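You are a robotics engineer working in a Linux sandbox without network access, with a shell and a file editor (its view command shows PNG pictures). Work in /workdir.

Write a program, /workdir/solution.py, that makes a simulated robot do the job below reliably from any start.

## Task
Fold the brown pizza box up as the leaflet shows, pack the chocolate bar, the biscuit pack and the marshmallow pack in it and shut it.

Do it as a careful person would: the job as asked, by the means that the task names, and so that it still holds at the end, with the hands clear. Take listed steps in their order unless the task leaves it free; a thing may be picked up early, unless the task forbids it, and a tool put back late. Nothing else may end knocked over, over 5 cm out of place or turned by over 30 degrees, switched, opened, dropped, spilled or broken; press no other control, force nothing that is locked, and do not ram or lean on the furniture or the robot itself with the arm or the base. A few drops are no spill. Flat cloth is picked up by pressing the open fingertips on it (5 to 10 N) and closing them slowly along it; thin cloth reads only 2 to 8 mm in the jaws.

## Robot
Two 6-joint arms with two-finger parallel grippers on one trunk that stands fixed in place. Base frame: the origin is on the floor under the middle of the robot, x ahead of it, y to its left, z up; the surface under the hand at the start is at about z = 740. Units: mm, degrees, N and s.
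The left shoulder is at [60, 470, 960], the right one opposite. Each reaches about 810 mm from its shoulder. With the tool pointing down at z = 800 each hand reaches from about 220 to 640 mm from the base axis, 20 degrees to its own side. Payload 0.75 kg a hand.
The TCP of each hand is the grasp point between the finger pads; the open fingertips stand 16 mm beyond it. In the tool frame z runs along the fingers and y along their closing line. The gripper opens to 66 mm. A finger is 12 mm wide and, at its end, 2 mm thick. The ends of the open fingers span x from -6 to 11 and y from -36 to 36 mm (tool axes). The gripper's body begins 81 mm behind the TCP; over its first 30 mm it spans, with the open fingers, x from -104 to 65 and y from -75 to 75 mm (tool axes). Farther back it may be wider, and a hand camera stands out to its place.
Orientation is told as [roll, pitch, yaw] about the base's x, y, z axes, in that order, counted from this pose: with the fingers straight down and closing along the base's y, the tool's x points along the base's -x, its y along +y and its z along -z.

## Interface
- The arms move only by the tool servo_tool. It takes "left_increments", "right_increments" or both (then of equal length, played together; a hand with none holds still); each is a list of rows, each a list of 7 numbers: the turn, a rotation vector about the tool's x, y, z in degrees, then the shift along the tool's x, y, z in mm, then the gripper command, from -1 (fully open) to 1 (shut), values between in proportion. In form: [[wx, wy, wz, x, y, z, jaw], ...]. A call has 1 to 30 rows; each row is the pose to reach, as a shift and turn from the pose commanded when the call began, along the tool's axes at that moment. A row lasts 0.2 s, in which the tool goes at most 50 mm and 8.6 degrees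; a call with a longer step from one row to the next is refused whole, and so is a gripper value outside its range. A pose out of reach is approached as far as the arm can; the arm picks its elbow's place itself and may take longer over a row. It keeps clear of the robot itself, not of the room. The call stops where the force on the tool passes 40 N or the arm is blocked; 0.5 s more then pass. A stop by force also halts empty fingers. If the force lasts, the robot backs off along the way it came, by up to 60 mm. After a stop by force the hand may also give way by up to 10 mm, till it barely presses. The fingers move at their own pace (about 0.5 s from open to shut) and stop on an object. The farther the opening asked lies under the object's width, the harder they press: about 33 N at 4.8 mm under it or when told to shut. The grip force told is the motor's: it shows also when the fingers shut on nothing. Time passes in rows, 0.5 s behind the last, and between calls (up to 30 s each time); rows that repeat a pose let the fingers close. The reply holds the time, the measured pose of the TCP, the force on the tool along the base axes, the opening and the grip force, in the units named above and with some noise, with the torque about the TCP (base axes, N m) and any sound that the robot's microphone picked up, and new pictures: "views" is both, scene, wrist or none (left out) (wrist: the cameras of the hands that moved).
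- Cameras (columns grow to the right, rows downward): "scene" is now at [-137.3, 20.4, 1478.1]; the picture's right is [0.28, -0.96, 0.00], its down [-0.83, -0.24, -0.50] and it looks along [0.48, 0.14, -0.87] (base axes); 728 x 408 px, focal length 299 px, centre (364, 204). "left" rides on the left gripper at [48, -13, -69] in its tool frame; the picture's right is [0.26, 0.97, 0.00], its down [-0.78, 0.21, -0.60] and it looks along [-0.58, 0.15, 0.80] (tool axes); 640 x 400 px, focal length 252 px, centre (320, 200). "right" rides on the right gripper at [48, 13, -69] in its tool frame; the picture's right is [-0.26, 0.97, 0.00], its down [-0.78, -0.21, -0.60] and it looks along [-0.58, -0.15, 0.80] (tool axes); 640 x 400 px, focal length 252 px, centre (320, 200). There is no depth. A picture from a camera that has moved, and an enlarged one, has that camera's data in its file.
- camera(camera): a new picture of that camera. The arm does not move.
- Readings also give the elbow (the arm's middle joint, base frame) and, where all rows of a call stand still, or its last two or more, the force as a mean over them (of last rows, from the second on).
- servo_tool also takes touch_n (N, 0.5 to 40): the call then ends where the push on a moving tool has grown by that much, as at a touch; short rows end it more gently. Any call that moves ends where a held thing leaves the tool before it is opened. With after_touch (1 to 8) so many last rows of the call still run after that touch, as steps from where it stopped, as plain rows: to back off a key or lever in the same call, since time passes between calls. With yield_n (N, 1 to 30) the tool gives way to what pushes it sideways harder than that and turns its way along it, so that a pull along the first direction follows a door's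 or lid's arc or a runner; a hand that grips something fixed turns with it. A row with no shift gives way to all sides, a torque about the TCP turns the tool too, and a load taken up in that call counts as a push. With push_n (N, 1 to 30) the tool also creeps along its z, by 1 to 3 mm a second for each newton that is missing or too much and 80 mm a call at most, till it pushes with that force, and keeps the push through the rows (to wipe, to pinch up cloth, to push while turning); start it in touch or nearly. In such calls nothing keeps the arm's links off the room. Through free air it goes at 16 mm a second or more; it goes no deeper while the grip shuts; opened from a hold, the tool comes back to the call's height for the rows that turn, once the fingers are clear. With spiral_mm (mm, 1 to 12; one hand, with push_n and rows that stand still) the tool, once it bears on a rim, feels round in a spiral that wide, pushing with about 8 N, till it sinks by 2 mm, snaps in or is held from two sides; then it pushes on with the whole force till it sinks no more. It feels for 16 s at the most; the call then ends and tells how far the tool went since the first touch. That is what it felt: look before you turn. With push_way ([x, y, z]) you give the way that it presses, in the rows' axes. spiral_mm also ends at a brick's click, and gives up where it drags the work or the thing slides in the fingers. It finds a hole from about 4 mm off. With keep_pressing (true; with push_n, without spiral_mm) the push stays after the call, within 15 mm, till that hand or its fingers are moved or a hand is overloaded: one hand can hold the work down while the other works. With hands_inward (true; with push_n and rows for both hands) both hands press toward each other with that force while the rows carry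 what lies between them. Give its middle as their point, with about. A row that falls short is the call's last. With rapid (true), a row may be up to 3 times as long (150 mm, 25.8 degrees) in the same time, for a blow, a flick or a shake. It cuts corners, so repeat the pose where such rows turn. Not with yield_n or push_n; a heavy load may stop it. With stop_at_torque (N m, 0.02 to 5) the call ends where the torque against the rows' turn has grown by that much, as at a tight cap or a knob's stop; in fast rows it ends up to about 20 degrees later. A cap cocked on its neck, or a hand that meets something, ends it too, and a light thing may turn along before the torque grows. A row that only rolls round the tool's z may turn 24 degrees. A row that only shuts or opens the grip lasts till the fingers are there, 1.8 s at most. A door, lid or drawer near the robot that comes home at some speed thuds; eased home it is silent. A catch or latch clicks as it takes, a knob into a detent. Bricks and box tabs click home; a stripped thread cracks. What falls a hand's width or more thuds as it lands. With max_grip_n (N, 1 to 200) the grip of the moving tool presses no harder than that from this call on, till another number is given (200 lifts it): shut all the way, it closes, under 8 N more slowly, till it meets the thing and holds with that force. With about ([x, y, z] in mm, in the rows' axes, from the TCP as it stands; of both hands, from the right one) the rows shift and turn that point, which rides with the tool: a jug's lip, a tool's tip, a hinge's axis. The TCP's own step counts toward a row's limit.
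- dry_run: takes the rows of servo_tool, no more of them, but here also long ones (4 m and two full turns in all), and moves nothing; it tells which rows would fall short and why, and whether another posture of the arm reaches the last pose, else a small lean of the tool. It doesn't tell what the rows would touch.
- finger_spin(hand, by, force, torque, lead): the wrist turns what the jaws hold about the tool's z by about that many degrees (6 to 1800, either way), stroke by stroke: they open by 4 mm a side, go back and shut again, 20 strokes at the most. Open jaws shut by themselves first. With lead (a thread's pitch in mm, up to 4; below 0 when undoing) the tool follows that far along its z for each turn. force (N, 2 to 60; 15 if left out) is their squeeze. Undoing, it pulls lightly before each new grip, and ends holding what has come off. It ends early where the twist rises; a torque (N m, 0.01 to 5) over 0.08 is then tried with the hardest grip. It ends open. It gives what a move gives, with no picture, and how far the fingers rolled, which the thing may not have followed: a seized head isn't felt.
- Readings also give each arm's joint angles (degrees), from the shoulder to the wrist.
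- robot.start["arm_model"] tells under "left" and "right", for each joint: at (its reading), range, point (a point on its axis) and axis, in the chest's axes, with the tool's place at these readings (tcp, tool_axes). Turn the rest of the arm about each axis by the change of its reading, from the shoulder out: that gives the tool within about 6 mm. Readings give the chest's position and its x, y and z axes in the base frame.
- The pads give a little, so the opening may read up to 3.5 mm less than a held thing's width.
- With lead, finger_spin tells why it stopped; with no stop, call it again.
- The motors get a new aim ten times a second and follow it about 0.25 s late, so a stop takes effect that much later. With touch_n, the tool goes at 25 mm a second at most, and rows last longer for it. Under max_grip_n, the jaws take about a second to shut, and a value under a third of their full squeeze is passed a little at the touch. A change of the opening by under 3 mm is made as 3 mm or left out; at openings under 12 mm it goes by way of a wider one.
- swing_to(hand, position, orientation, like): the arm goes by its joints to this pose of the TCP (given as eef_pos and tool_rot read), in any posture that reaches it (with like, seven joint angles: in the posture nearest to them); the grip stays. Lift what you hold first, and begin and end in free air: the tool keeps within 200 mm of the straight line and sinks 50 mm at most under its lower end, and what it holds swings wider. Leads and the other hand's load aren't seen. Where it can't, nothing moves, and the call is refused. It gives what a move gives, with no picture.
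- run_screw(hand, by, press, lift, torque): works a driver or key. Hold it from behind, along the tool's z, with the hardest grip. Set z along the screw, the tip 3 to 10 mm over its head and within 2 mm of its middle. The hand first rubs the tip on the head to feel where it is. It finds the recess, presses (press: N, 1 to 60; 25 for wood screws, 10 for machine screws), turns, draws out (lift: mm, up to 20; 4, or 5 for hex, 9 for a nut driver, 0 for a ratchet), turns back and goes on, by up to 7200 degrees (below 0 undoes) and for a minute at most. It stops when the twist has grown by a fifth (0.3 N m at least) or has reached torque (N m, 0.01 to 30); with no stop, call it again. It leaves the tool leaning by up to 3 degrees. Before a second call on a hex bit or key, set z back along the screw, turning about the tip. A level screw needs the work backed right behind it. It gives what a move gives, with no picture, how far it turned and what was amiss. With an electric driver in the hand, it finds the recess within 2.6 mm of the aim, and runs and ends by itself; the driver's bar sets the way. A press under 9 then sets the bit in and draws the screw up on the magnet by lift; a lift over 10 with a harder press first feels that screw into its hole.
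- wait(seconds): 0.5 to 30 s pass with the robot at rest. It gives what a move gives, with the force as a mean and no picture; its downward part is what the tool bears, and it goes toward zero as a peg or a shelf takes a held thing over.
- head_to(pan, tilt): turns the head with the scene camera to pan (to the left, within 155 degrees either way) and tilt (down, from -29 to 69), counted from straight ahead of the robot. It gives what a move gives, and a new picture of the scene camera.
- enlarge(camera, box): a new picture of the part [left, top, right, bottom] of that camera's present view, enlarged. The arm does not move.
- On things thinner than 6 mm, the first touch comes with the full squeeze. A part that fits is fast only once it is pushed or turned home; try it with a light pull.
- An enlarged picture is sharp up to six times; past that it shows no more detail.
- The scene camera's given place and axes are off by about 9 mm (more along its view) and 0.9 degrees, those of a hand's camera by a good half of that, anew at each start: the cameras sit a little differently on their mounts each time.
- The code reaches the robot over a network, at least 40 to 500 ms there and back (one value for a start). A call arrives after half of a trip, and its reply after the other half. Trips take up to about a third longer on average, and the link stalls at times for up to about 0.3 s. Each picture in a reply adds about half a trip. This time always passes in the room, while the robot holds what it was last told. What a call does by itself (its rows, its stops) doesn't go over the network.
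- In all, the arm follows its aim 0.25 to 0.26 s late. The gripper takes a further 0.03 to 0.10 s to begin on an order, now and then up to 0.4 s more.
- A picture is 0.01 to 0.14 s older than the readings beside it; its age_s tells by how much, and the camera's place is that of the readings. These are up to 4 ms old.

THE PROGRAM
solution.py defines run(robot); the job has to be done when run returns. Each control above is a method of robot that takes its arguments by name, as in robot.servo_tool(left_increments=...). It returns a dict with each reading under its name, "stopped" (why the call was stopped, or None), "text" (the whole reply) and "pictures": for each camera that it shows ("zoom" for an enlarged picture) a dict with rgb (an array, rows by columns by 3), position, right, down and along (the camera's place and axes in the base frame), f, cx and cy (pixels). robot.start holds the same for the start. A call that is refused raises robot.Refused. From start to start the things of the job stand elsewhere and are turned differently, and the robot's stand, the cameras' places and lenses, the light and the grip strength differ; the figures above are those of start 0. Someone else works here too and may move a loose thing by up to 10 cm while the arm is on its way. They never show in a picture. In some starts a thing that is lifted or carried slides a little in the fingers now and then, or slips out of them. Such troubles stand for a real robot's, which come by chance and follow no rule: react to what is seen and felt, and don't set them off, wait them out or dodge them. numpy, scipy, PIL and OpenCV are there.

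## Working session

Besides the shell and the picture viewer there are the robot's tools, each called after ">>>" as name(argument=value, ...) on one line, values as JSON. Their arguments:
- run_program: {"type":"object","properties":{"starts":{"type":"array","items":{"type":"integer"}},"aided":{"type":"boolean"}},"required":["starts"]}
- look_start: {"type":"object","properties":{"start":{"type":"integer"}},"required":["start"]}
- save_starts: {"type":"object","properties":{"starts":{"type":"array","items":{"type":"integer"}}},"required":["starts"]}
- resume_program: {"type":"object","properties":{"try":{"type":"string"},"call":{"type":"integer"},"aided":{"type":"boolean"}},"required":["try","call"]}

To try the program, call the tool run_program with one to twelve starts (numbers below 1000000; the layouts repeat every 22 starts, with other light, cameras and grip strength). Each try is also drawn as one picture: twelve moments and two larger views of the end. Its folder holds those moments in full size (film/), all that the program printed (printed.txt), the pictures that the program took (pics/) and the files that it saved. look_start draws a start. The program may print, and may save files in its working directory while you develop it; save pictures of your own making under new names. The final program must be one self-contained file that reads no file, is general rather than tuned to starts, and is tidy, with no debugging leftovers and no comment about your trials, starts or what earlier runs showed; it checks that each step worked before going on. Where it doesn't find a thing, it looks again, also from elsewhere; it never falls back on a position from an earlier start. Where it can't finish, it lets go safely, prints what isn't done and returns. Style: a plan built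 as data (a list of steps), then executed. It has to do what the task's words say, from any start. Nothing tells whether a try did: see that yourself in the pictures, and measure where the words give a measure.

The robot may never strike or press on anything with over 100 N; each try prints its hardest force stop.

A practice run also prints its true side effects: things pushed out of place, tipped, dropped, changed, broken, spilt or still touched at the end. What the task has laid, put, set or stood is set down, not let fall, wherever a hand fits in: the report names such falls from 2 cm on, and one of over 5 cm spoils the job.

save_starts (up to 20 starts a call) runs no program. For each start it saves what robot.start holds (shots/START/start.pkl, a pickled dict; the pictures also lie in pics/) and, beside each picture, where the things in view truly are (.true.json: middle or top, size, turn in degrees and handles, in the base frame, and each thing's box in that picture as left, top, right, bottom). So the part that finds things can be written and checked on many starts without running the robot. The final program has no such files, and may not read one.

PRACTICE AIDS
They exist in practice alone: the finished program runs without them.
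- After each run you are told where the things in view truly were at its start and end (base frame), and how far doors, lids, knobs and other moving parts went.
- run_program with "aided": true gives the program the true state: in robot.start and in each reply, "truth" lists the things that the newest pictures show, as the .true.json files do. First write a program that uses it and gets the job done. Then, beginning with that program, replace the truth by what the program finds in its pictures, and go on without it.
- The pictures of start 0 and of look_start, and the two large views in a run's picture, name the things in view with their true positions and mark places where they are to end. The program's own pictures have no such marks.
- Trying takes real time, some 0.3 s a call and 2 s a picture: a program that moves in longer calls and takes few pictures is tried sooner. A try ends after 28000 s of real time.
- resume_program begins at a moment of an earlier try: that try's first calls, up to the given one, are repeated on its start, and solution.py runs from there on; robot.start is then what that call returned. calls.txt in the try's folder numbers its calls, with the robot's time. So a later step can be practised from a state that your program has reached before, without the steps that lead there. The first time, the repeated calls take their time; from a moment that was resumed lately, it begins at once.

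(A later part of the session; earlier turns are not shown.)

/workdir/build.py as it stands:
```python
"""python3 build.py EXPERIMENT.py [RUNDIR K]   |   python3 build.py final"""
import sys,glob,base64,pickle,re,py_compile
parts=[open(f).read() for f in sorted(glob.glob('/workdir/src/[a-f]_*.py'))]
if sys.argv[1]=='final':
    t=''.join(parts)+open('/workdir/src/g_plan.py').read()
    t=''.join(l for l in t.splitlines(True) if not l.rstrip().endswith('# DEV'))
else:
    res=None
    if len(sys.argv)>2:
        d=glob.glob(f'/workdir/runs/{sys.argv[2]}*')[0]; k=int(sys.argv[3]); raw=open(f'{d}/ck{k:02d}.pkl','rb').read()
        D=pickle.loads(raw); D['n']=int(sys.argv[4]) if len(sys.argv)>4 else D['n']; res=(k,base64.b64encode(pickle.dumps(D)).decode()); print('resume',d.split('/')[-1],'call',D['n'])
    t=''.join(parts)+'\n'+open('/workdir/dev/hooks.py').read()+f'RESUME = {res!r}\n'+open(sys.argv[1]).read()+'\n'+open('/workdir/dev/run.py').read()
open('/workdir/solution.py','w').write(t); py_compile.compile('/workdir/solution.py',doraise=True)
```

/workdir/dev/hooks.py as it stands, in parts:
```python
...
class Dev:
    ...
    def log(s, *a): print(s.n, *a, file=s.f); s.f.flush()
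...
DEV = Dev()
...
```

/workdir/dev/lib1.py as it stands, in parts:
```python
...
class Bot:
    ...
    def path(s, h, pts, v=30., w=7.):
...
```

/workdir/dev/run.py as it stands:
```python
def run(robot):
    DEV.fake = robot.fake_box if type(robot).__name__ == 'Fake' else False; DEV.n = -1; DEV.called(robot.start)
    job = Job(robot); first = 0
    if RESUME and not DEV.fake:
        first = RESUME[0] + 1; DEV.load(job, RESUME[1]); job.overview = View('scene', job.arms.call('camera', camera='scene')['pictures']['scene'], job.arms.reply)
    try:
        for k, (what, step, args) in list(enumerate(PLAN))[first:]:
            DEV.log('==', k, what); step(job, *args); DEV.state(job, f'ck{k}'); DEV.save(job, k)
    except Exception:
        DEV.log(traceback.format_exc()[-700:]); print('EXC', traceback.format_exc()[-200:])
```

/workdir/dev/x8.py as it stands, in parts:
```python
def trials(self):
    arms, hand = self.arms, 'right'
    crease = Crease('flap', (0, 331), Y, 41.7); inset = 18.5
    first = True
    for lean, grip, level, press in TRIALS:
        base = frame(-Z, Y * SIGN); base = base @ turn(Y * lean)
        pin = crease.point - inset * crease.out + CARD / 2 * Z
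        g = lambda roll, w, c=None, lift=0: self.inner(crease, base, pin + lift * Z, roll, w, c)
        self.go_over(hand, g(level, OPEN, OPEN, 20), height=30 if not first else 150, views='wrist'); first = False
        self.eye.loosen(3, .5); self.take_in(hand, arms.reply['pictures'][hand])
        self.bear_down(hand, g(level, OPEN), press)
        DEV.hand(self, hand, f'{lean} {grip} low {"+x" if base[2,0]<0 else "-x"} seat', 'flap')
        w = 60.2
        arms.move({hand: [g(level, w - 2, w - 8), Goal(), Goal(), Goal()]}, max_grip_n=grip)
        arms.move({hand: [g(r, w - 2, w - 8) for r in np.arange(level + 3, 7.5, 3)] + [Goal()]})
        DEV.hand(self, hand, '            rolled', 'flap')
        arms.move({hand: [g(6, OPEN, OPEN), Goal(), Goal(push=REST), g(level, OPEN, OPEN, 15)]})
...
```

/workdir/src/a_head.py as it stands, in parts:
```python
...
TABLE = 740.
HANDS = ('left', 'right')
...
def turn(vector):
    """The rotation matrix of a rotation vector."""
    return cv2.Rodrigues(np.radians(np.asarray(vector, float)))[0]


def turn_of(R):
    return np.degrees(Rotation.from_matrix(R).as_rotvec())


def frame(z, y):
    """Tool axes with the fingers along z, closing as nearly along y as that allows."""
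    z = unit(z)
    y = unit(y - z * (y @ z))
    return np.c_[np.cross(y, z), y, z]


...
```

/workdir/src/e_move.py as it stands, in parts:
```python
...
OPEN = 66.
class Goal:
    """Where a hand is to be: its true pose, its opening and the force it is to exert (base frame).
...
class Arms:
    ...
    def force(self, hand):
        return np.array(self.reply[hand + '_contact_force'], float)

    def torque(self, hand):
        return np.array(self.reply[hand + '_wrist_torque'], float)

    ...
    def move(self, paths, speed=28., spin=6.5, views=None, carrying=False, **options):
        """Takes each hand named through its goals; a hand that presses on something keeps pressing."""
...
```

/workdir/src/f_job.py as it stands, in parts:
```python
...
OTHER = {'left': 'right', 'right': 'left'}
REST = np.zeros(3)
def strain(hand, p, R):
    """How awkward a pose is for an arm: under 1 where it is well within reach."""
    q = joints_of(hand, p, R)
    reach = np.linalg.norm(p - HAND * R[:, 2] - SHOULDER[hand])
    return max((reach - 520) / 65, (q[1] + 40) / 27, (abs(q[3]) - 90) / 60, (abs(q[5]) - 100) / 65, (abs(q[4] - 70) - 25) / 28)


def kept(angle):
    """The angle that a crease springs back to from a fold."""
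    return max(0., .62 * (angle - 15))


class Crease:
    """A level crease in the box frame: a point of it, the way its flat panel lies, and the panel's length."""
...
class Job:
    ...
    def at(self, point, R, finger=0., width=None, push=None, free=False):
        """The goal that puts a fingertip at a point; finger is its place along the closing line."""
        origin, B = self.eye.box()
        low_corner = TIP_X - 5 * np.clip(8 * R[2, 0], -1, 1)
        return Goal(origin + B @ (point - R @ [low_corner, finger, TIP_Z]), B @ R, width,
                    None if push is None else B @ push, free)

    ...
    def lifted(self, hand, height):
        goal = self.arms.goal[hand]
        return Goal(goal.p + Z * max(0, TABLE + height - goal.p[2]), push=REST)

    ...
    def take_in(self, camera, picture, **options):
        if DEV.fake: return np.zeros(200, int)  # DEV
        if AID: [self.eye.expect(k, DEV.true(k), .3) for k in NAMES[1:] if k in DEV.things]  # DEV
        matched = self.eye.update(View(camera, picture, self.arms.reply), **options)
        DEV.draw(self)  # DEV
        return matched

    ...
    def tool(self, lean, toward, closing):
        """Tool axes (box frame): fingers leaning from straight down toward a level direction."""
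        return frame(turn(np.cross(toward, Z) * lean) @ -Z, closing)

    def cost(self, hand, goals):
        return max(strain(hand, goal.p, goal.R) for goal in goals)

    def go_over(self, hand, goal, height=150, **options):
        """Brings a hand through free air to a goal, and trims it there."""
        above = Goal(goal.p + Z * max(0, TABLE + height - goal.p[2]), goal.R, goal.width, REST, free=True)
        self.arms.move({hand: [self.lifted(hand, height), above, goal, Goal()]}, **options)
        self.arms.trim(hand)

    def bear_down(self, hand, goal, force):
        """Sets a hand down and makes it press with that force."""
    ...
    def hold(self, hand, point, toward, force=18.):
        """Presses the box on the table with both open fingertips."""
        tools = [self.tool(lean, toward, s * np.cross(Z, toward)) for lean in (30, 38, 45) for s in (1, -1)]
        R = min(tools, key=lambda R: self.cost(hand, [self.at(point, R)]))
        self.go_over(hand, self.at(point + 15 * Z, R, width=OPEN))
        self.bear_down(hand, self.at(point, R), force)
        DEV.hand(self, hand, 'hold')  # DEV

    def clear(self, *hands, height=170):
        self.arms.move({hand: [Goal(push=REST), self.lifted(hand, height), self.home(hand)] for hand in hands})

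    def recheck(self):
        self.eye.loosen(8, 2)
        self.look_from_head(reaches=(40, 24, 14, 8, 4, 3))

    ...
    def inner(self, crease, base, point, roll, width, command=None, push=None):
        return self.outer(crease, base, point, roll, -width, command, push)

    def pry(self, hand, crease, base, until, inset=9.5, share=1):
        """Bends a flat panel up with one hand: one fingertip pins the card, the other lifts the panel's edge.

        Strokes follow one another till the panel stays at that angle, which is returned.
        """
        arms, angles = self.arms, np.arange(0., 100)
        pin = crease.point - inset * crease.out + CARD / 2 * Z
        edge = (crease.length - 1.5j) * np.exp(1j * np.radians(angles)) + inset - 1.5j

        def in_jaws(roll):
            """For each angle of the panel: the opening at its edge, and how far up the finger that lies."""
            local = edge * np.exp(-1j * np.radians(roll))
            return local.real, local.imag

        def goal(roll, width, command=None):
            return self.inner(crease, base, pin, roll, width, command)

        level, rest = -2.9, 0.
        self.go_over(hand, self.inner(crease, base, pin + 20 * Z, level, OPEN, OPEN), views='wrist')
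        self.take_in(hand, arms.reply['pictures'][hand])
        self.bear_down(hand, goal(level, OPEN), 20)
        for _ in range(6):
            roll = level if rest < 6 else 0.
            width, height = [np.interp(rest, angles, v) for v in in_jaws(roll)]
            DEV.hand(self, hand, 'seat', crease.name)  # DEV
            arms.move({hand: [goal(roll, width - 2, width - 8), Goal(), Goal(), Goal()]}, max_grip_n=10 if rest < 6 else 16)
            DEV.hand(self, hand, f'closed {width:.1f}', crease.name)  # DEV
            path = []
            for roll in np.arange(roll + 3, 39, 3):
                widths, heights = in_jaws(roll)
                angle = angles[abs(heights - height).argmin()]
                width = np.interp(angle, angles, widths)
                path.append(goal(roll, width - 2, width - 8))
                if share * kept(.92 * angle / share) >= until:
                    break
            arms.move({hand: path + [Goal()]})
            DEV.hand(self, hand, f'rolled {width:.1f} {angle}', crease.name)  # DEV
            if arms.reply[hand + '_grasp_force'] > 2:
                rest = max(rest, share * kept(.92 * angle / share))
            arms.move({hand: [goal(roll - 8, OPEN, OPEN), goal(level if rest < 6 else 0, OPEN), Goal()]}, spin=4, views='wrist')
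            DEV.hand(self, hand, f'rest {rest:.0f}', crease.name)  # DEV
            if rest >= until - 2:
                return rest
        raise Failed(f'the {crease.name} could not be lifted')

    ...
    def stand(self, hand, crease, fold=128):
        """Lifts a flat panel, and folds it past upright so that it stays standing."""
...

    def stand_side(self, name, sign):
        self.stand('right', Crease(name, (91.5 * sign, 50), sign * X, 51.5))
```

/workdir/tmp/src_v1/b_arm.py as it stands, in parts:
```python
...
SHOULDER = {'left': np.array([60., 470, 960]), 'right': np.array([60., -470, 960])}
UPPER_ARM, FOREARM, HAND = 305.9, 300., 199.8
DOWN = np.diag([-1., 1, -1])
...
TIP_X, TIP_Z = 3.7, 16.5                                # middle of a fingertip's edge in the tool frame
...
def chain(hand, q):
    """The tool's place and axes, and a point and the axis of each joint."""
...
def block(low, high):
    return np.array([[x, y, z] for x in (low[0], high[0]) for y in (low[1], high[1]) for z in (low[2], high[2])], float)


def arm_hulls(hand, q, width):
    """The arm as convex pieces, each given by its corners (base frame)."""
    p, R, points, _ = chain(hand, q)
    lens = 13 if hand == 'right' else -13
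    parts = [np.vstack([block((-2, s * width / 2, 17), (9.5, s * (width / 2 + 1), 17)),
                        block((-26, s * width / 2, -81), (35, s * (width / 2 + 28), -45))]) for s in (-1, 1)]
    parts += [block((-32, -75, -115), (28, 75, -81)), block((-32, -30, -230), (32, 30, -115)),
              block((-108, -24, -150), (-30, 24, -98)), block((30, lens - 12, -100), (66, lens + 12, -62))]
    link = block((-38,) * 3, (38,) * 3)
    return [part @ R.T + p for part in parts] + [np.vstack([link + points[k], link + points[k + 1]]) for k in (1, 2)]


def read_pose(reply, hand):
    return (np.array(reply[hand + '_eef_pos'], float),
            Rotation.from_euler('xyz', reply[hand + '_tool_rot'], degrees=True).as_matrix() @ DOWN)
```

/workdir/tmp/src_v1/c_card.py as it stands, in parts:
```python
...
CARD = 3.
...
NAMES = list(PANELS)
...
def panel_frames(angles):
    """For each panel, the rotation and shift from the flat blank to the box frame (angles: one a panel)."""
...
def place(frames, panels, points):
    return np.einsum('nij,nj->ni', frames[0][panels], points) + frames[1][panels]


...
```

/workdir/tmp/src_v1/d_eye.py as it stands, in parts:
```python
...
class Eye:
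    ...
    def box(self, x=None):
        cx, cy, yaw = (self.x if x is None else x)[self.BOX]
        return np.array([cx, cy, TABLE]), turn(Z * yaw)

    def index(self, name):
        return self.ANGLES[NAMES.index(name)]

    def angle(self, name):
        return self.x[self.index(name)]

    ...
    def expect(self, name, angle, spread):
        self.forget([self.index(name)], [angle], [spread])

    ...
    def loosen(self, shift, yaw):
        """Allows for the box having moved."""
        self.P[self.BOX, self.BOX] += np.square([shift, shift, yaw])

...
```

```bash
cd /workdir && sed -i "s/Crease('flap', (0, 331), Y, 41.7); inset = 18.5/Crease('left wing', (-87.3, 260), -X, 43.2); inset = 17/; s/Y \* SIGN/X * SIGN/; s/'flap')/'left wing')/" dev/x8.py && for s in 1 -1; do sed -i "s/^SIGN = .*/SIGN = $s/" dev/x8.py; python3 build.py dev/x8.py 029 1 && python3 dev/fake2.py 14; done
```

```text
resume 029_start14 call 9
start 14 calls 106 pics 20 s 140  
resume 029_start14 call 9
start 14 calls 106 pics 20 s 141  
```

>>> resume_program(try="029_start14", call=9, aided=true)

```text
start 14: the program ran to its end; ended at 220 s after 99 calls; force stops 0; side effects: none; picture: runs/037_start14/film.png
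truly, at the start (base frame, mm): brown pizza box middle [388.0, -53.0, 741.0], turned -176.0 degrees; chocolate bar middle [351.0, 333.0, 748.0], turned -100.0 degrees; brown pizza box inside top [388.0, -54.0, 743.0], turned -176.0 degrees; biscuit pack middle [461.0, 275.0, 751.0], turned -115.0 degrees; marshmallow pack middle [577.0, 292.0, 751.0], turned 71.0 degrees; brown pizza box right side middle [271.0, -61.0, 741.0], turned to 0.0 degrees (shut 90.0, open 0.0); brown pizza box right back ear middle [280.0, -183.0, 741.0], turned to 0.0 degrees (shut 90.0, open 0.0); brown pizza box right front ear middle [262.0, 61.0, 741.0], turned to -0.0 degrees (shut 90.0, open 0.0); brown pizza box front wall middle [379.0, 69.0, 741.0], turned to -0.0 degrees (shut 90.0, open 0.0); brown pizza box back wall middle [397.0, -174.0, 741.0], turned to -0.0 degrees (shut 90.0, open 0.0); brown pizza box wall top middle [376.0, 98.0, 741.0], turned to -0.0 degrees (shut 90.0, open 0.0); brown pizza box inner wall middle [374.0, 127.0, 741.0], turned to 0.0 degrees (shut 90.0, open 0.0); brown pizza box left side middle [505.0, -44.0, 741.0], turned to 0.0 degrees (shut 90.0, open 0.0); brown pizza box right lid wing middle [299.0, -303.0, 741.0], turned to 0.0 degrees (shut 90.0, open 0.0); brown pizza box left back ear middle [514.0, -165.0, 741.0], turned to 0.0 degrees (shut 90.0, open 0.0); brown pizza box left front ear middle [495.0, 78.0, 741.0], turned to -0.0 degrees (shut 90.0, open 0.0)
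truly, at the end (base frame, mm): brown pizza box middle [364.0, -58.0, 742.0], turned 177.0 degrees; chocolate bar middle [351.0, 333.0, 748.0], turned -100.0 degrees; brown pizza box inside top [364.0, -59.0, 743.0], turned 177.0 degrees; biscuit pack middle [461.0, 275.0, 751.0], turned -115.0 degrees; marshmallow pack middle [577.0, 292.0, 751.0], turned 71.0 degrees; brown pizza box left lid wing middle [456.0, -306.0, 742.0], turned to -0.0 degrees (shut 90.0, open 0.0); brown pizza box left back ear middle [474.0, -186.0, 742.0], turned to 0.0 degrees (shut 90.0, open 0.0); brown pizza box lid middle [350.0, -297.0, 742.0], turned to 0.0 degrees (shut 90.0, open 0.0); brown pizza box lid flap middle [343.0, -409.0, 742.0], turned to 0.1 degrees (shut 90.0, open 0.0); brown pizza box back wall middle [357.0, -180.0, 742.0], turned to -0.0 degrees (shut 90.0, open 0.0); brown pizza box left side middle [481.0, -65.0, 742.0], turned to 0.0 degrees (shut 90.0, open 0.0); brown pizza box right lid wing middle [243.0, -294.0, 742.0], turned to 0.0 degrees (shut 90.0, open 0.0); brown pizza box right back ear middle [240.0, -172.0, 742.0], turned to -0.0 degrees (shut 90.0, open 0.0); brown pizza box right side middle [247.0, -51.0, 742.0], turned to 0.0 degrees (shut 90.0, open 0.0); box leaflet middle [778.0, -63.0, 873.0], turned -77.0 degrees; brown pizza box left front ear middle [488.0, 58.0, 742.0], turned to 0.1 degrees (shut 90.0, open 0.0)
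truly, parts that move: brown pizza box right side turns from 90 (shut) to 0 (open) degrees: 0 at the start, 0 to 0 on the way, 0 at the end; brown pizza box right back ear turns from 90 (shut) to 0 (open) degrees: 0 at the start, 0 to 0 on the way, -0 at the end; brown pizza box right front ear turns from 90 (shut) to 0 (open) degrees: -0 at the start, -0 to -0 on the way, -0 at the end; brown pizza box front wall turns from 90 (shut) to 0 (open) degrees: -0 at the start, -0 to -0 on the way, -0 at the end; brown pizza box back wall turns from 90 (shut) to 0 (open) degrees: -0 at the start, -0.1 to -0 on the way, -0 at the end; brown pizza box wall top turns from 90 (shut) to 0 (open) degrees: -0 at the start, -0 to -0 on the way, -0 at the end; brown pizza box inner wall turns from 90 (shut) to 0 (open) degrees: 0 at the start, 0 to 0 on the way, 0 at the end; brown pizza box left side turns from 90 (shut) to 0 (open) degrees: 0 at the start, 0 to 0 on the way, 0 at the end
```

```bash
cd /workdir && cat runs/037*/log.txt | sed 's/dR \[[^]]*\]//' | cut -c1-150
```

```text
10 == 2 t
14 0 10 low -x seat r [-69.8 259.    2.3] [-135.6  259.3   -1. ]  F [-4 -1 16] T [-1 45  0] w 65.9 g 0.1 lw 0.0
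16             rolled r [-68.1 260.    2.2] [-124.5  260.9    7.6]  F [-4  0 18] T [-19 -80   1] w 56.6 g 8.1 lw 10.7
21 10 10 low -x seat r [-69.2 255.2   3.1] [-135.1  253.9    0.1]  F [-2 -2 16] T [-4 51  4] w 66.0 g 0.0 lw 0.0
23             rolled r [-69.4 256.7   2.7] [-120.6  256.9    7.3]  F [-4  0 19] T [  4 -56   9] w 51.4 g 0.1 lw 0.6
28 20 10 low -x seat r [-70.  257.7   3.9] [-135.9  256.7    1.2]  F [-1  0 17] T [-11  58  -7] w 66.0 g 0.1 lw 0.6
30             rolled r [-72.4 258.    3.7] [-123.6  258.5    8.7]  F [-4  0 16] T [-14 -51   6] w 51.5 g 0.1 lw 0.6
35 35 10 low -x seat r [-71.2 257.4   5. ] [-137.   256.4    2.9]  F [-1  0 20] T [-17   2  16] w 65.9 g 0.0 lw 0.6
37             rolled r [-72.8 257.6   4.9] [-124.2  258.4    9.9]  F [-2 -1 17] T [  4 -31  -7] w 51.7 g 0.0 lw 0.6
42 -10 10 low +x seat r [-69.2 265.4   3. ] [-135.1  265.4   -0.2]  F [ 1  0 17] T [-10  76   7] w 65.9 g 0.1 lw 0.6
44             rolled r [-69.3 266.8   2.5] [-121.1  267.1    7.2]  F [-5 -2 18] T [ -4 -58  -7] w 52.1 g 0.1 lw 0.6
49 -20 10 low +x seat r [-69.9 264.6   3.5] [-135.8  265.3    0.6]  F [-3 -1 16] T [ 9 45  7] w 65.9 g 0.0 lw 0.6
51             rolled r [-71.5 265.3   3.5] [-122.3  265.4    8.7]  F [-2  0 15] T [ -8 -16   0] w 51.0 g 0.1 lw 0.6
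56 -35 10 low +x seat r [-70.9 264.    4.6] [-136.3  264.8    1.9]  F [-1  0 18] T [25 31  5] w 65.4 g 0.1 lw 0.6
58             rolled r [-73.8 264.9   4.5] [-125.1  264.6    9.1]  F [-7 -2 16] T [  8 -45 -10] w 51.5 g 0.1 lw 0.0
63 0 10 low -x seat r [-68.5 260.4   2.4] [-133.9  260.2   -0.9]  F [-3 -1 16] T [-5 46 -4] w 65.5 g 0.0 lw 0.1
65             rolled r [-68.9 261.6   1.9] [-120.9  261.9    6.9]  F [-4 -1 18] T [-21 -30  -1] w 52.3 g 0.0 lw 0.0
70 0 5 low -x seat r [-69.4 260.5   2. ] [-135.3  260.5   -0.9]  F [-3  0 16] T [-1 42  2] w 65.9 g 0.2 lw 0.0
72             rolled r [-68.6 261.4   2. ] [-122.   262.     6.8]  F [-4 -1 17] T [-11 -57  -1] w 53.6 g 0.1 lw 0.0
77 25 5 low -x seat r [-67.8 257.8   4.6] [-132.8  256.1    1.8]  F [ 1  0 17] T [-16  59  -8] w 65.0 g 0.0 lw 0.0
79             rolled r [-70.4 258.1   4.1] [-123.1  258.3    9.1]  F [-4  0 16] T [ -2 -56  17] w 53.0 g 0.0 lw 0.0
84 -25 5 low +x seat r [-69.8 263.7   3.9] [-135.1  264.7    1.1]  F [-1 -2 19] T [17 45  2] w 65.4 g 0.1 lw 0.0
86             rolled r [-69.6 264.4   3.8] [-123.   264.2    8.8]  F [-2 -2 17] T [  5 -56 -12] w 53.6 g 0.0 lw 0.0
91 0 18 low -x seat r [-69.7 261.4   2.4] [-135.   261.5   -1. ]  F [-3 -1 17] T [-2 43  0] w 65.4 g 0.0 lw 0.0
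93             rolled r [-71.1 262.6   2.1] [-122.5  263.1    7. ]  F [-3  0 17] T [-15 -46  -3] w 51.7 g 0.1 lw -0.0
98 25 18 low -x seat r [-69.3 257.4   4.4] [-134.9  256.2    1.8]  F [-2  0 17] T [-12  40  -3] w 65.7 g 0.1 lw -0.0
100             rolled r [-72.4 257.6   4.3] [-123.3  258.2    9.4]  F [-7  0 14] T [-10 -39   9] w 51.2 g 0.1 lw -0.0
105 -25 18 low +x seat r [-70.8 262.9   3.9] [-136.6  263.4    1.2]  F [-3 -1 18] T [ 3 48  7] w 65.8 g 0.0 lw -0.0
107             rolled r [-72.4 263.6   3.7] [-123.5  263.7    9. ]  F [-3 -1 15] T [-10 -21  -8] w 51.4 g 0.1 lw -0.0
108 ck2 box [382.6 -57.1 183.3] 0.0 [364.0, -58.0, 742.0] 177.0 0 
```

```bash
cd /workdir
cat > dev/x8.py <<'E'
def trials(self):
    arms, hand = self.arms, 'right'
    crease = Crease('left wing', (-87.3, 260), -X, 43.2); inset = 17
    first = True
    for lean, grip, press in TRIALS:
        base = frame(-Z, X * SIGN); base = base @ turn(Y * lean); level = -3.6
        pin = crease.point - inset * crease.out + CARD / 2 * Z
        g = lambda roll, w, c=None, lift=0: self.inner(crease, base, pin + lift * Z, roll, w, c)
        self.go_over(hand, g(level, OPEN, OPEN, 25), height=30 if not first else 150, views='wrist'); first = False
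        self.eye.loosen(4, 1); self.take_in(hand, arms.reply['pictures'][hand], reaches=(48, 30, 16, 8, 4, 3))
        idle = arms.torque(hand); ts = []
        self.bear_down(hand, g(level, OPEN), press)
        for _ in range(9):
            share = (arms.torque(hand) - idle) @ self.eye.box()[1] @ crease.axis / (.033 * max(8, arms.force(hand)[2])); ts.append(share)
            if share < -.6 or DEV.fake: break
            level += .5; arms.move({hand: [g(level, OPEN), Goal()]})
        DEV.hand(self, hand, f'{lean} {grip} fit {self.eye.share if not DEV.fake else 0:.2f} {np.array(ts)}', 'left wing')
        w = 60.2
        arms.move({hand: [g(level, w - 2, w - 8), Goal(), Goal(), Goal()]}, max_grip_n=grip)
        DEV.hand(self, hand, '            closed', 'left wing')
        arms.move({hand: [g(r, w - 2, w - 8) for r in np.linspace(level, 8, 5)[1:]] + [Goal()]})
        DEV.hand(self, hand, '            rolled', 'left wing')
        arms.move({hand: [g(8, OPEN, OPEN), Goal(), Goal(push=REST), g(0, OPEN, OPEN, 15)]})
SIGN = -1
TRIALS = [(l, 10, 20) for l in (0, 10, 20, 35, -10, -20, -35, 0)] + [(l, 16, 24) for l in (0, 25, -25)]
PLAN = [('survey', Job.survey, ()), ('calibrate', Job.calibrate, ()), ('t', trials, ())]
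E
python3 build.py dev/x8.py 029 1 && python3 dev/fake2.py 14
```

```text
resume 029_start14 call 9
start 14 calls 85 pics 17 s 120  
```

>>> resume_program(try="029_start14", call=9, aided=true)

```text
start 14: the program ran to its end; ended at 221 s after 112 calls; force stops 0; side effects: none; picture: runs/038_start14/film.png
truly, at the start (base frame, mm): brown pizza box middle [388.0, -53.0, 741.0], turned -176.0 degrees; chocolate bar middle [351.0, 333.0, 748.0], turned -100.0 degrees; brown pizza box inside top [388.0, -54.0, 743.0], turned -176.0 degrees; biscuit pack middle [461.0, 275.0, 751.0], turned -115.0 degrees; marshmallow pack middle [577.0, 292.0, 751.0], turned 71.0 degrees; brown pizza box right side middle [271.0, -61.0, 741.0], turned to 0.0 degrees (shut 90.0, open 0.0); brown pizza box right back ear middle [280.0, -183.0, 741.0], turned to 0.0 degrees (shut 90.0, open 0.0); brown pizza box right front ear middle [262.0, 61.0, 741.0], turned to -0.0 degrees (shut 90.0, open 0.0); brown pizza box front wall middle [379.0, 69.0, 741.0], turned to -0.0 degrees (shut 90.0, open 0.0); brown pizza box back wall middle [397.0, -174.0, 741.0], turned to -0.0 degrees (shut 90.0, open 0.0); brown pizza box wall top middle [376.0, 98.0, 741.0], turned to -0.0 degrees (shut 90.0, open 0.0); brown pizza box inner wall middle [374.0, 127.0, 741.0], turned to 0.0 degrees (shut 90.0, open 0.0); brown pizza box left side middle [505.0, -44.0, 741.0], turned to 0.0 degrees (shut 90.0, open 0.0); brown pizza box right lid wing middle [299.0, -303.0, 741.0], turned to 0.0 degrees (shut 90.0, open 0.0); brown pizza box left back ear middle [514.0, -165.0, 741.0], turned to 0.0 degrees (shut 90.0, open 0.0); brown pizza box left front ear middle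 [495.0, 78.0, 741.0], turned to -0.0 degrees (shut 90.0, open 0.0)
truly, at the end (base frame, mm): brown pizza box middle [370.0, -57.0, 742.0], turned 179.0 degrees; chocolate bar middle [351.0, 333.0, 748.0], turned -100.0 degrees; brown pizza box inside top [370.0, -59.0, 743.0], turned 179.0 degrees; biscuit pack middle [461.0, 275.0, 751.0], turned -115.0 degrees; marshmallow pack middle [577.0, 292.0, 751.0], turned 71.0 degrees; brown pizza box left lid wing middle [471.0, -302.0, 742.0], turned to 0.1 degrees (shut 90.0, open 0.0); brown pizza box lid middle [364.0, -296.0, 741.0], turned to 0.0 degrees (shut 90.0, open 0.0); brown pizza box left back ear middle [484.0, -182.0, 742.0], turned to 0.0 degrees (shut 90.0, open 0.0); brown pizza box lid flap middle [361.0, -409.0, 742.0], turned to 0.1 degrees (shut 90.0, open 0.0); brown pizza box back wall middle [367.0, -179.0, 742.0], turned to -0.0 degrees (shut 90.0, open 0.0); brown pizza box right lid wing middle [256.0, -297.0, 742.0], turned to 0.0 degrees (shut 90.0, open 0.0); brown pizza box left side middle [487.0, -60.0, 742.0], turned to 0.0 degrees (shut 90.0, open 0.0); brown pizza box right back ear middle [250.0, -176.0, 742.0], turned to 0.0 degrees (shut 90.0, open 0.0); brown pizza box right side middle [253.0, -54.0, 742.0], turned to 0.0 degrees (shut 90.0, open 0.0); brown pizza box inner wall middle [374.0, 123.0, 742.0], turned to 0.0 degrees (shut 90.0, open 0.0); brown pizza box left front ear middle [490.0, 63.0, 742.0], turned to 0.0 degrees (shut 90.0, open 0.0)
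truly, parts that move: brown pizza box right side turns from 90 (shut) to 0 (open) degrees: 0 at the start, 0 to 0 on the way, 0 at the end; brown pizza box right back ear turns from 90 (shut) to 0 (open) degrees: 0 at the start, 0 to 0 on the way, 0 at the end; brown pizza box right front ear turns from 90 (shut) to 0 (open) degrees: -0 at the start, -0 to -0 on the way, -0 at the end; brown pizza box front wall turns from 90 (shut) to 0 (open) degrees: -0 at the start, -0 to -0 on the way, -0 at the end; brown pizza box back wall turns from 90 (shut) to 0 (open) degrees: -0 at the start, -0.1 to -0 on the way, -0 at the end; brown pizza box wall top turns from 90 (shut) to 0 (open) degrees: -0 at the start, -0 to -0 on the way, -0 at the end; brown pizza box inner wall turns from 90 (shut) to 0 (open) degrees: 0 at the start, 0 to 0 on the way, 0 at the end; brown pizza box left side turns from 90 (shut) to 0 (open) degrees: 0 at the start, 0 to 0 on the way, 0 at the end
```

```bash
cd /workdir && cat runs/038*/log.txt | sed 's/dR \[[^]]*\]//; s/  */ /g' | cut -c1-170
```

```text
10 == 2 t
18 0 10 fit 1.00 [ 1.4 1.1 -0.3 -0.4 -0.7] r [-68.5 258.9 1.9] [-134. 259.1 -0.1] F [-7 -1 17] T [ -3 -55 1] w 65.5 g 0.0 lw 0.0
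19 closed r [-68.3 258.6 1.7] [-128.4 258.9 0.1] F [-5 -1 16] T [-20 -40 -1] w 60.1 g 8.5 lw 0.9
20 rolled r [-65.5 259.8 2. ] [-124.1 260.4 9.4] F [-4 -1 17] T [-16 -79 -2] w 59.1 g 8.9 lw 13.0
29 10 10 fit 1.00 [ 0.9 1. 0.7 -0.4 -0.6] r [-69.1 255.6 2.6] [-134.4 255.9 0.8] F [-2 -1 16] T [ -3 -40 -8] w 65.3 g 0.1 lw 0.1
30 closed r [-68.7 256.1 2.6] [-128.8 256.4 0.9] F [-8 -3 16] T [ -3 -59 2] w 60.1 g 8.8 lw 0.5
31 rolled r [-65.6 257.2 2.8] [-124.2 257.9 10.4] F [-6 -1 19] T [ 0 -92 11] w 59.1 g 8.1 lw 13.1
39 20 10 fit 0.97 [ 0.6 0.6 0.1 -1.1] r [-69.5 256.5 3.7] [-135.1 255.2 1.6] F [-6 0 14] T [ -1 -39 29] w 65.7 g 0.0 lw 0.1
40 closed r [-69.1 256.5 3.7] [-128.9 256.1 1.6] F [-6 -1 14] T [-15 -54 17] w 59.8 g 9.1 lw 0.2
41 rolled r [-67.3 257.2 3.9] [-125.6 257.3 11.2] F [-4 0 15] T [ -2 -74 24] w 58.8 g 7.5 lw 11.7
49 35 10 fit 0.90 [ 0.7 0.2 -0.4 -0.9] r [-69. 257.2 5.2] [-134.4 256.1 3.1] F [-4 0 14] T [-18 -30 21] w 65.4 g 0.1 lw 0.0
50 closed r [-69.5 256.9 5. ] [-129.9 256.5 2.9] F [-6 0 14] T [-13 -24 24] w 60.5 g 8.6 lw 0.0
51 rolled r [-67.1 257.8 5.3] [-126.5 258.5 12.5] F [-4 0 16] T [-12 -76 31] w 59.8 g 8.0 lw 12.0
59 -10 10 fit 0.99 [ 0.8 0.6 0.6 -0.7] r [-69.7 264.9 2.6] [-134.9 264.7 0.2] F [-2 -2 15] T [-10 -27 -3] w 65.3 g 0.0 lw 0.0
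60 closed r [-69.6 265. 2.7] [-129.5 264.8 0.6] F [-4 -1 14] T [-11 -29 -2] w 59.9 g 8.5 lw 0.5
61 rolled r [-66.7 266.3 2.7] [-125. 266.4 10.4] F [-1 -2 18] T [-11 -62 -2] w 58.8 g 9.2 lw 13.7
69 -20 10 fit 0.93 [ 0.6 0.6 0.3 -0.8] r [-70.3 264.4 3.4] [-135.5 264.9 1.1] F [-3 -1 14] T [-13 -23 -10] w 65.3 g 0.1 lw 0.0
70 closed r [-70.1 264.6 3.5] [-129.2 264.7 1.2] F [-3 -1 15] T [-12 -20 -1] w 59.1 g 9.0 lw 0.0
71 rolled r [-68.8 265.1 3.6] [-126.8 265.2 11.1] F [-4 -2 16] T [ -8 -53 -13] w 58.5 g 9.0 lw 13.2
79 -35 10 fit 0.90 [ 0.6 0.9 0.1 -0.6] r [-71.1 263.8 4.5] [-136.8 264.7 2.3] F [-3 -1 16] T [ -3 -25 -27] w 65.8 g 0.1 lw 0.0
80 closed r [-71.8 263.9 4.5] [-130. 263.9 2.3] F [-5 -2 15] T [ 0 -27 -8] w 58.2 g 9.2 lw 0.1
81 rolled r [-70.2 264.3 4.7] [-127.3 264. 11.8] F [-4 0 16] T [-10 -53 -16] w 57.5 g 8.8 lw 12.2
89 0 10 fit 1.00 [ 1.1 1.3 1.1 -1. ] r [-71.2 260.5 1.9] [-136.3 260.7 -0.3] F [-7 -1 18] T [ -5 -69 5] w 65.1 g 0.1 lw 0.0
90 closed r [-71.5 260.4 1.7] [-129.7 260.6 -0.3] F [-6 -1 18] T [ -2 -62 5] w 58.2 g 8.6 lw 0.2
91 rolled r [-68.6 261.5 2.2] [-125.6 262.1 9.6] F [-5 -1 17] T [-13 -83 -2] w 57.5 g 8.8 lw 13.0
99 0 16 fit 1.00 [ 1.1 0.7 0.7 -1.1] r [-70.2 260.5 1.9] [-135.1 260.7 -0.4] F [-4 0 20] T [-15 -57 2] w 64.9 g 0.0 lw 0.1
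100 closed r [-70. 260.2 1.9] [-129.5 260.5 -0.2] F [-7 -2 20] T [-18 -56 -3] w 59.5 g 14.3 lw 0.8
101 rolled r [-67.7 261.3 2.2] [-124.9 261.9 9.6] F [-7 -2 22] T [ -7 -94 1] w 57.7 g 14.0 lw 13.4
108 25 16 fit 0.99 [ 0.8 0.4 -0.8] r [-70.5 257.3 4.2] [-136.2 255.7 2.1] F [-7 -1 20] T [ -8 -41 43] w 65.8 g 0.1 lw 0.1
109 closed r [-70.8 257.4 3.9] [-129.2 257.2 1.9] F [-8 -2 18] T [ -6 -49 26] w 58.5 g 13.8 lw 0.1
110 rolled r [-68.6 258.1 4.3] [-125.2 258.6 12. ] F [-5 0 22] T [ -4 -90 35] w 57.1 g 12.6 lw 13.2
118 -25 16 fit 0.90 [ 0.7 0.6 -0.6 -1. ] r [-71.4 264.4 3.8] [-136.6 264.5 1.4] F [-4 -1 19] T [ -1 -55 -10] w 65.3 g 0.0 lw 0.0
119 closed r [-71.9 264.3 3.7] [-130.5 264.1 1.8] F [-5 -1 18] T [ 1 -40 -8] w 58.6 g 15.0 lw 0.6
120 rolled r [-70.5 265.1 3.8] [-127.2 265. 11.2] F [-3 -1 20] T [ -4 -76 -16] w 57.2 g 12.8 lw 13.3
121 ck2 box [371.8 -60.7 178.7] 0.9 [370.0, -57.0, 742.0] 179.0 0 
```

```bash
cd /workdir
python3 - <<'E'
import sys; sys.path.insert(0,'dev'); from sub import *
sub('f',"low_corner = TIP_X - 5 * np.clip(8 * R[2, 0], -1, 1)","low_corner = 2.5 - 8.5 * np.clip(8 * R[2, 0], -1, 1)")
cut('f',"        level, rest = -2.9, 0.","            width, height = [np.interp",'''        level, rest = -3.6, 0.
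        for _ in range(6):
            if rest < 6:
                level = self.seat(hand, crease, base, pin, level)
            roll = level if rest < 6 else 0.
''')
sub('f',"""            arms.move({hand: [goal(roll - 8, OPEN, OPEN), goal(level if rest < 6 else 0, OPEN), Goal()]}, spin=4, views='wrist')
""","""            arms.move({hand: [goal(roll - 8, OPEN, OPEN), goal(0, OPEN), Goal()]}, spin=4)
            level -= 2.5
""")
sub('f',"    def pry(self",'''    def seat(self, hand, crease, base, pin, roll):
        """Sets the open fingers down astride a flat panel, the inner one pinning the card and the outer one
        just clear of the table; gives the roll at which that is so."""
        arms = self.arms
        self.go_over(hand, self.inner(crease, base, pin + 25 * Z, roll, OPEN, OPEN), views='wrist')
        self.eye.loosen(3, .7)
        self.take_in(hand, arms.reply['pictures'][hand], reaches=(48, 30, 16, 8, 4, 3))
        idle = arms.torque(hand)
        self.bear_down(hand, self.inner(crease, base, pin, roll, OPEN), 20)
        while roll < 1.5 and (idle - arms.torque(hand)) @ self.eye.box()[1] @ crease.axis < .02 * max(8, arms.force(hand)[2]):
            roll += .5
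            arms.move({hand: [self.inner(crease, base, pin, roll, OPEN), Goal()]})
        return roll

    def pry(self''')
sub('f',"""        above = Goal(goal.p + Z * max(0, TABLE + height - goal.p[2]), goal.R, goal.width, REST, free=True)
""","""        last = self.arms.goal[hand]
        if np.linalg.norm((goal.p - last.p)[:2]) < 15 and np.linalg.norm(turn_of(goal.R @ last.R.T)) < 10:
            height = 0
        above = Goal(goal.p + Z * max(0, TABLE + height - goal.p[2]), goal.R, goal.width, REST, free=True)
""")
cut('f',"    def stand_side(self",None,'''    def stand_side(self, name, sign):
        self.stand('right', Crease(name, (91.5 * sign, 50), sign * X, 51.5))

    def fold_ear(self, hand, sign, end):
        """A fingertip takes an ear round its crease by its upper edge."""
        side = 'right' if sign > 0 else 'left'
        name = f'{side} {"back" if end > 0 else "front"} ear'

        def spot(wall, ear, outside=0.):
            angles = np.zeros(len(NAMES))
            angles[[NAMES.index(side + ' side'), NAMES.index(name)]] = wall, ear
            return place(panel_frames(angles), [NAMES.index(name)], np.array([[sign * 129., end * 131., -outside]]))[0]
        wall = self.eye.angle(side + ' side')
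        points = [spot(wall, 0, 22), spot(wall, 0, 5)] + [spot(wall + (86 - wall) * min(1, ear / 60), ear, 4) for ear in range(10, 131, 10)]
        tools = [self.tool(lean, turn(Z * veer) @ (-end * Y), np.cross(Z, turn(Z * veer) @ Y) * s)
                 for lean in (15, 25, 35) for veer in (-40, -20, 0, 20, 40) for s in (1, -1)]
        R = min(tools, key=lambda R: .5 * (1 + R[2, 2]) + .5 * sign * R[0, 2] + max(.5, self.cost(hand, [self.at(point, R) for point in points[::4]])))
        DEV.log(name, R[:, 2], R[:, 1])  # DEV
        self.go_over(hand, self.at(points[0], R, width=0), height=110)
        self.arms.move({hand: [self.at(point, R) for point in points[1:8]] + [Goal()]}, speed=8)
        DEV.hand(self, hand, 'half', name, side + ' side')  # DEV
        self.arms.move({hand: [self.at(point, R) for point in points[8:]] + [Goal(), Goal()]}, speed=8, views='wrist')
        DEV.hand(self, hand, 'full', name, side + ' side')  # DEV
        self.arms.move({hand: [self.at(point, R) for point in points[-3:5:-2]] + [self.at(spot(wall, 45, 12), R), self.lifted(hand, 110)][:1]})
        self.arms.move({hand: [self.lifted(hand, 110)]})
        DEV.hand(self, hand, 'left', name, side + ' side')  # DEV
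        self.eye.expect(name, 65, 10)

    def fold_ears(self, end):
        hand = 'right' if end > 0 else 'left'
        self.hold(OTHER[hand], np.array([0, -120 * end, CARD]), end * Y)
        for sign in (1, -1):
            self.fold_ear(hand, sign, end)
        self.clear(*HANDS)
        self.recheck()
''')
E
cat > dev/x7.py <<'E'
PLAN = [('survey', Job.survey, ()), ('calibrate', Job.calibrate, ()), ('near', Job.stand_side, ('right side', 1)), ('far', Job.stand_side, ('left side', -1)),
  ('front ears', Job.fold_ears, (-1,)), ('back ears', Job.fold_ears, (1,))]
E
python3 build.py dev/x7.py 036 2 && python3 dev/fake2.py 14; grep "ear \[" tmp/log.txt
```

```text
resume 036_start14 call 26
start 14 calls 96 pics 24 s 168 67l:plate 68l:plate 2
66 right front ear [-0.2  0.2 -1. ] [-0.8 -0.6 -0. ]
71 left front ear [ 0.   0.4 -0.9] [-1.  0.  0.]
83 right back ear [ 0.1 -0.2 -1. ] [-0.9 -0.3 -0. ]
88 left back ear [ 0.1 -0.2 -1. ] [-0.9 -0.3 -0. ]
```

```bash
cd /workdir && python3 - <<'E'
import sys; sys.path.insert(0,'dev'); from sub import *
cut('f','    reach = np.linalg.norm(p - HAND','\n\ndef kept','''    reach = np.linalg.norm(p - HAND * R[:, 2] - SHOULDER[hand])
    body = GRIPPER[hand] @ R.T + p
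    plate = np.minimum(PLATE[0] - body[:, 0], PLATE[1] - body[:, 2]).max()
    return max((reach - 520) / 65, (q[1] + 40) / 27, (abs(q[3]) - 90) / 60, (abs(q[5]) - 100) / 65, (abs(q[4] - 70) - 25) / 28,
               1.5 + plate / 20, 1.5 + (TABLE - body[:, 2].min()) / 20)
''')
cut('b','def arm_hulls','def read_pose','''def gripper_blocks(lens):
    return [block((-32, -75, -115), (28, 75, -81)), block((-32, -30, -230), (32, 30, -115)),
            block((-108, -24, -150), (-30, 24, -98)), block((30, lens - 12, -100), (66, lens + 12, -62))]


BLOCKS = {'left': gripper_blocks(-13), 'right': gripper_blocks(13)}
GRIPPER = {hand: np.vstack(BLOCKS[hand]) for hand in HANDS}


def arm_hulls(hand, q, width):
    """The arm as convex pieces, each given by its corners (base frame)."""
    p, R, points, _ = chain(hand, q)
    parts = [np.vstack([block((-2, s * width / 2, 17), (9.5, s * (width / 2 + 1), 17)),
                        block((-26, s * width / 2, -81), (35, s * (width / 2 + 28), -45))]) for s in (-1, 1)]
    link = block((-38,) * 3, (38,) * 3)
    return ([part @ R.T + p for part in parts + BLOCKS[hand]]
            + [np.vstack([link + points[k], link + points[k + 1]]) for k in (1, 2)])


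''')
sub('b',"UPPER_ARM, FOREARM","PLATE = 170., 880.                                      # front edge and top of the plate that bears the arms\nUPPER_ARM, FOREARM")
E
python3 build.py dev/x7.py 036 2 && python3 dev/fake2.py 14; grep "ear \[" tmp/log.txt
```

```text
resume 036_start14 call 26
start 14 calls 95 pics 24 s 165 36r:far602 1
66 right front ear [ 0.3  0.3 -0.9] [-0.8  0.6  0. ]
71 left front ear [ 0.   0.4 -0.9] [-1.  0.  0.]
83 right back ear [ 0.1 -0.2 -1. ] [-0.9 -0.3 -0. ]
88 left back ear [ 0.1 -0.2 -1. ] [-0.9 -0.3 -0. ]
```

>>> resume_program(try="036_start14", call=26, aided=true)

```text
start 14: the program ran to its end; ended at 243 s after 66 calls; force stops 0; side effects: none; picture: runs/039_start14/film.png
truly, at the start (base frame, mm): brown pizza box middle [388.0, -53.0, 741.0], turned -176.0 degrees; chocolate bar middle [351.0, 333.0, 748.0], turned -100.0 degrees; brown pizza box inside top [388.0, -54.0, 743.0], turned -176.0 degrees; biscuit pack middle [461.0, 275.0, 751.0], turned -115.0 degrees; marshmallow pack middle [577.0, 292.0, 751.0], turned 71.0 degrees; brown pizza box right side middle [271.0, -61.0, 741.0], turned to 0.0 degrees (shut 90.0, open 0.0); brown pizza box right back ear middle [280.0, -183.0, 741.0], turned to 0.0 degrees (shut 90.0, open 0.0); brown pizza box right front ear middle [262.0, 61.0, 741.0], turned to -0.0 degrees (shut 90.0, open 0.0); brown pizza box front wall middle [379.0, 69.0, 741.0], turned to -0.0 degrees (shut 90.0, open 0.0); brown pizza box back wall middle [397.0, -174.0, 741.0], turned to -0.0 degrees (shut 90.0, open 0.0); brown pizza box wall top middle [376.0, 98.0, 741.0], turned to -0.0 degrees (shut 90.0, open 0.0); brown pizza box inner wall middle [374.0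, 127.0, 741.0], turned to 0.0 degrees (shut 90.0, open 0.0); brown pizza box left side middle [505.0, -44.0, 741.0], turned to 0.0 degrees (shut 90.0, open 0.0); brown pizza box right lid wing middle [299.0, -303.0, 741.0], turned to 0.0 degrees (shut 90.0, open 0.0); brown pizza box left back ear middle [514.0, -165.0, 741.0], turned to 0.0 degrees (shut 90.0, open 0.0); brown pizza box left front ear middle [495.0, 78.0, 741.0], turned to -0.0 degrees (shut 90.0, open 0.0)
truly, at the end (base frame, mm): brown pizza box middle [383.0, -59.0, 742.0], turned -176.0 degrees; chocolate bar middle [351.0, 333.0, 748.0], turned -100.0 degrees; brown pizza box inside top [383.0, -61.0, 743.0], turned -176.0 degrees; biscuit pack middle [461.0, 275.0, 751.0], turned -115.0 degrees; marshmallow pack middle [577.0, 292.0, 751.0], turned 71.0 degrees; brown pizza box right lid wing middle [291.0, -308.0, 742.0], turned to 0.2 degrees (shut 90.0, open 0.0); brown pizza box lid flap middle [405.0, -410.0, 742.0], turned to 0.0 degrees (shut 90.0, open 0.0); brown pizza box lid middle [398.0, -298.0, 741.0], turned to 0.0 degrees (shut 90.0, open 0.0); brown pizza box right back ear middle [308.0, -169.0, 777.0], turned to 65.8 degrees (shut 90.0, open 0.0); brown pizza box inner wall middle [372.0, 120.0, 742.0], turned to -0.0 degrees (shut 90.0, open 0.0); brown pizza box left lid wing middle [505.0, -295.0, 742.0], turned to 0.5 degrees (shut 90.0, open 0.0); brown pizza box back wall middle [391.0, -181.0, 742.0], turned to -0.0 degrees (shut 90.0, open 0.0); brown pizza box wall top middle [374.0, 92.0, 742.0], turned to 0.1 degrees (shut 90.0, open 0.0); brown pizza box left back ear middle [469.0, -159.0, 776.0], turned to 64.6 degrees (shut 90.0, open 0.0); brown pizza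 box right front ear middle [295.0, 43.0, 776.0], turned to 61.4 degrees (shut 90.0, open 0.0); brown pizza box front wall middle [375.0, 63.0, 742.0], turned to -0.0 degrees (shut 90.0, open 0.0)
truly, parts that move: brown pizza box right side turns from 90 (shut) to 0 (open) degrees: 0 at the start, 0 to 123.6 on the way, 60.5 at the end; brown pizza box right back ear turns from 90 (shut) to 0 (open) degrees: 0 at the start, 0 to 127.2 on the way, 65.8 at the end; brown pizza box right front ear turns from 90 (shut) to 0 (open) degrees: -0 at the start, -2.9 to 119.8 on the way, 61.4 at the end; brown pizza box front wall turns from 90 (shut) to 0 (open) degrees: -0 at the start, -0 to 0.4 on the way, -0 at the end; brown pizza box back wall turns from 90 (shut) to 0 (open) degrees: -0 at the start, -0.8 to 0.2 on the way, -0 at the end; brown pizza box wall top turns from 90 (shut) to 0 (open) degrees: -0 at the start, -0 to 0.1 on the way, 0.1 at the end; brown pizza box inner wall turns from 90 (shut) to 0 (open) degrees: 0 at the start, 0 to 0 on the way, -0 at the end; brown pizza box left side turns from 90 (shut) to 0 (open) degrees: 0 at the start, 0 to 126.3 on the way, 64.5 at the end
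```

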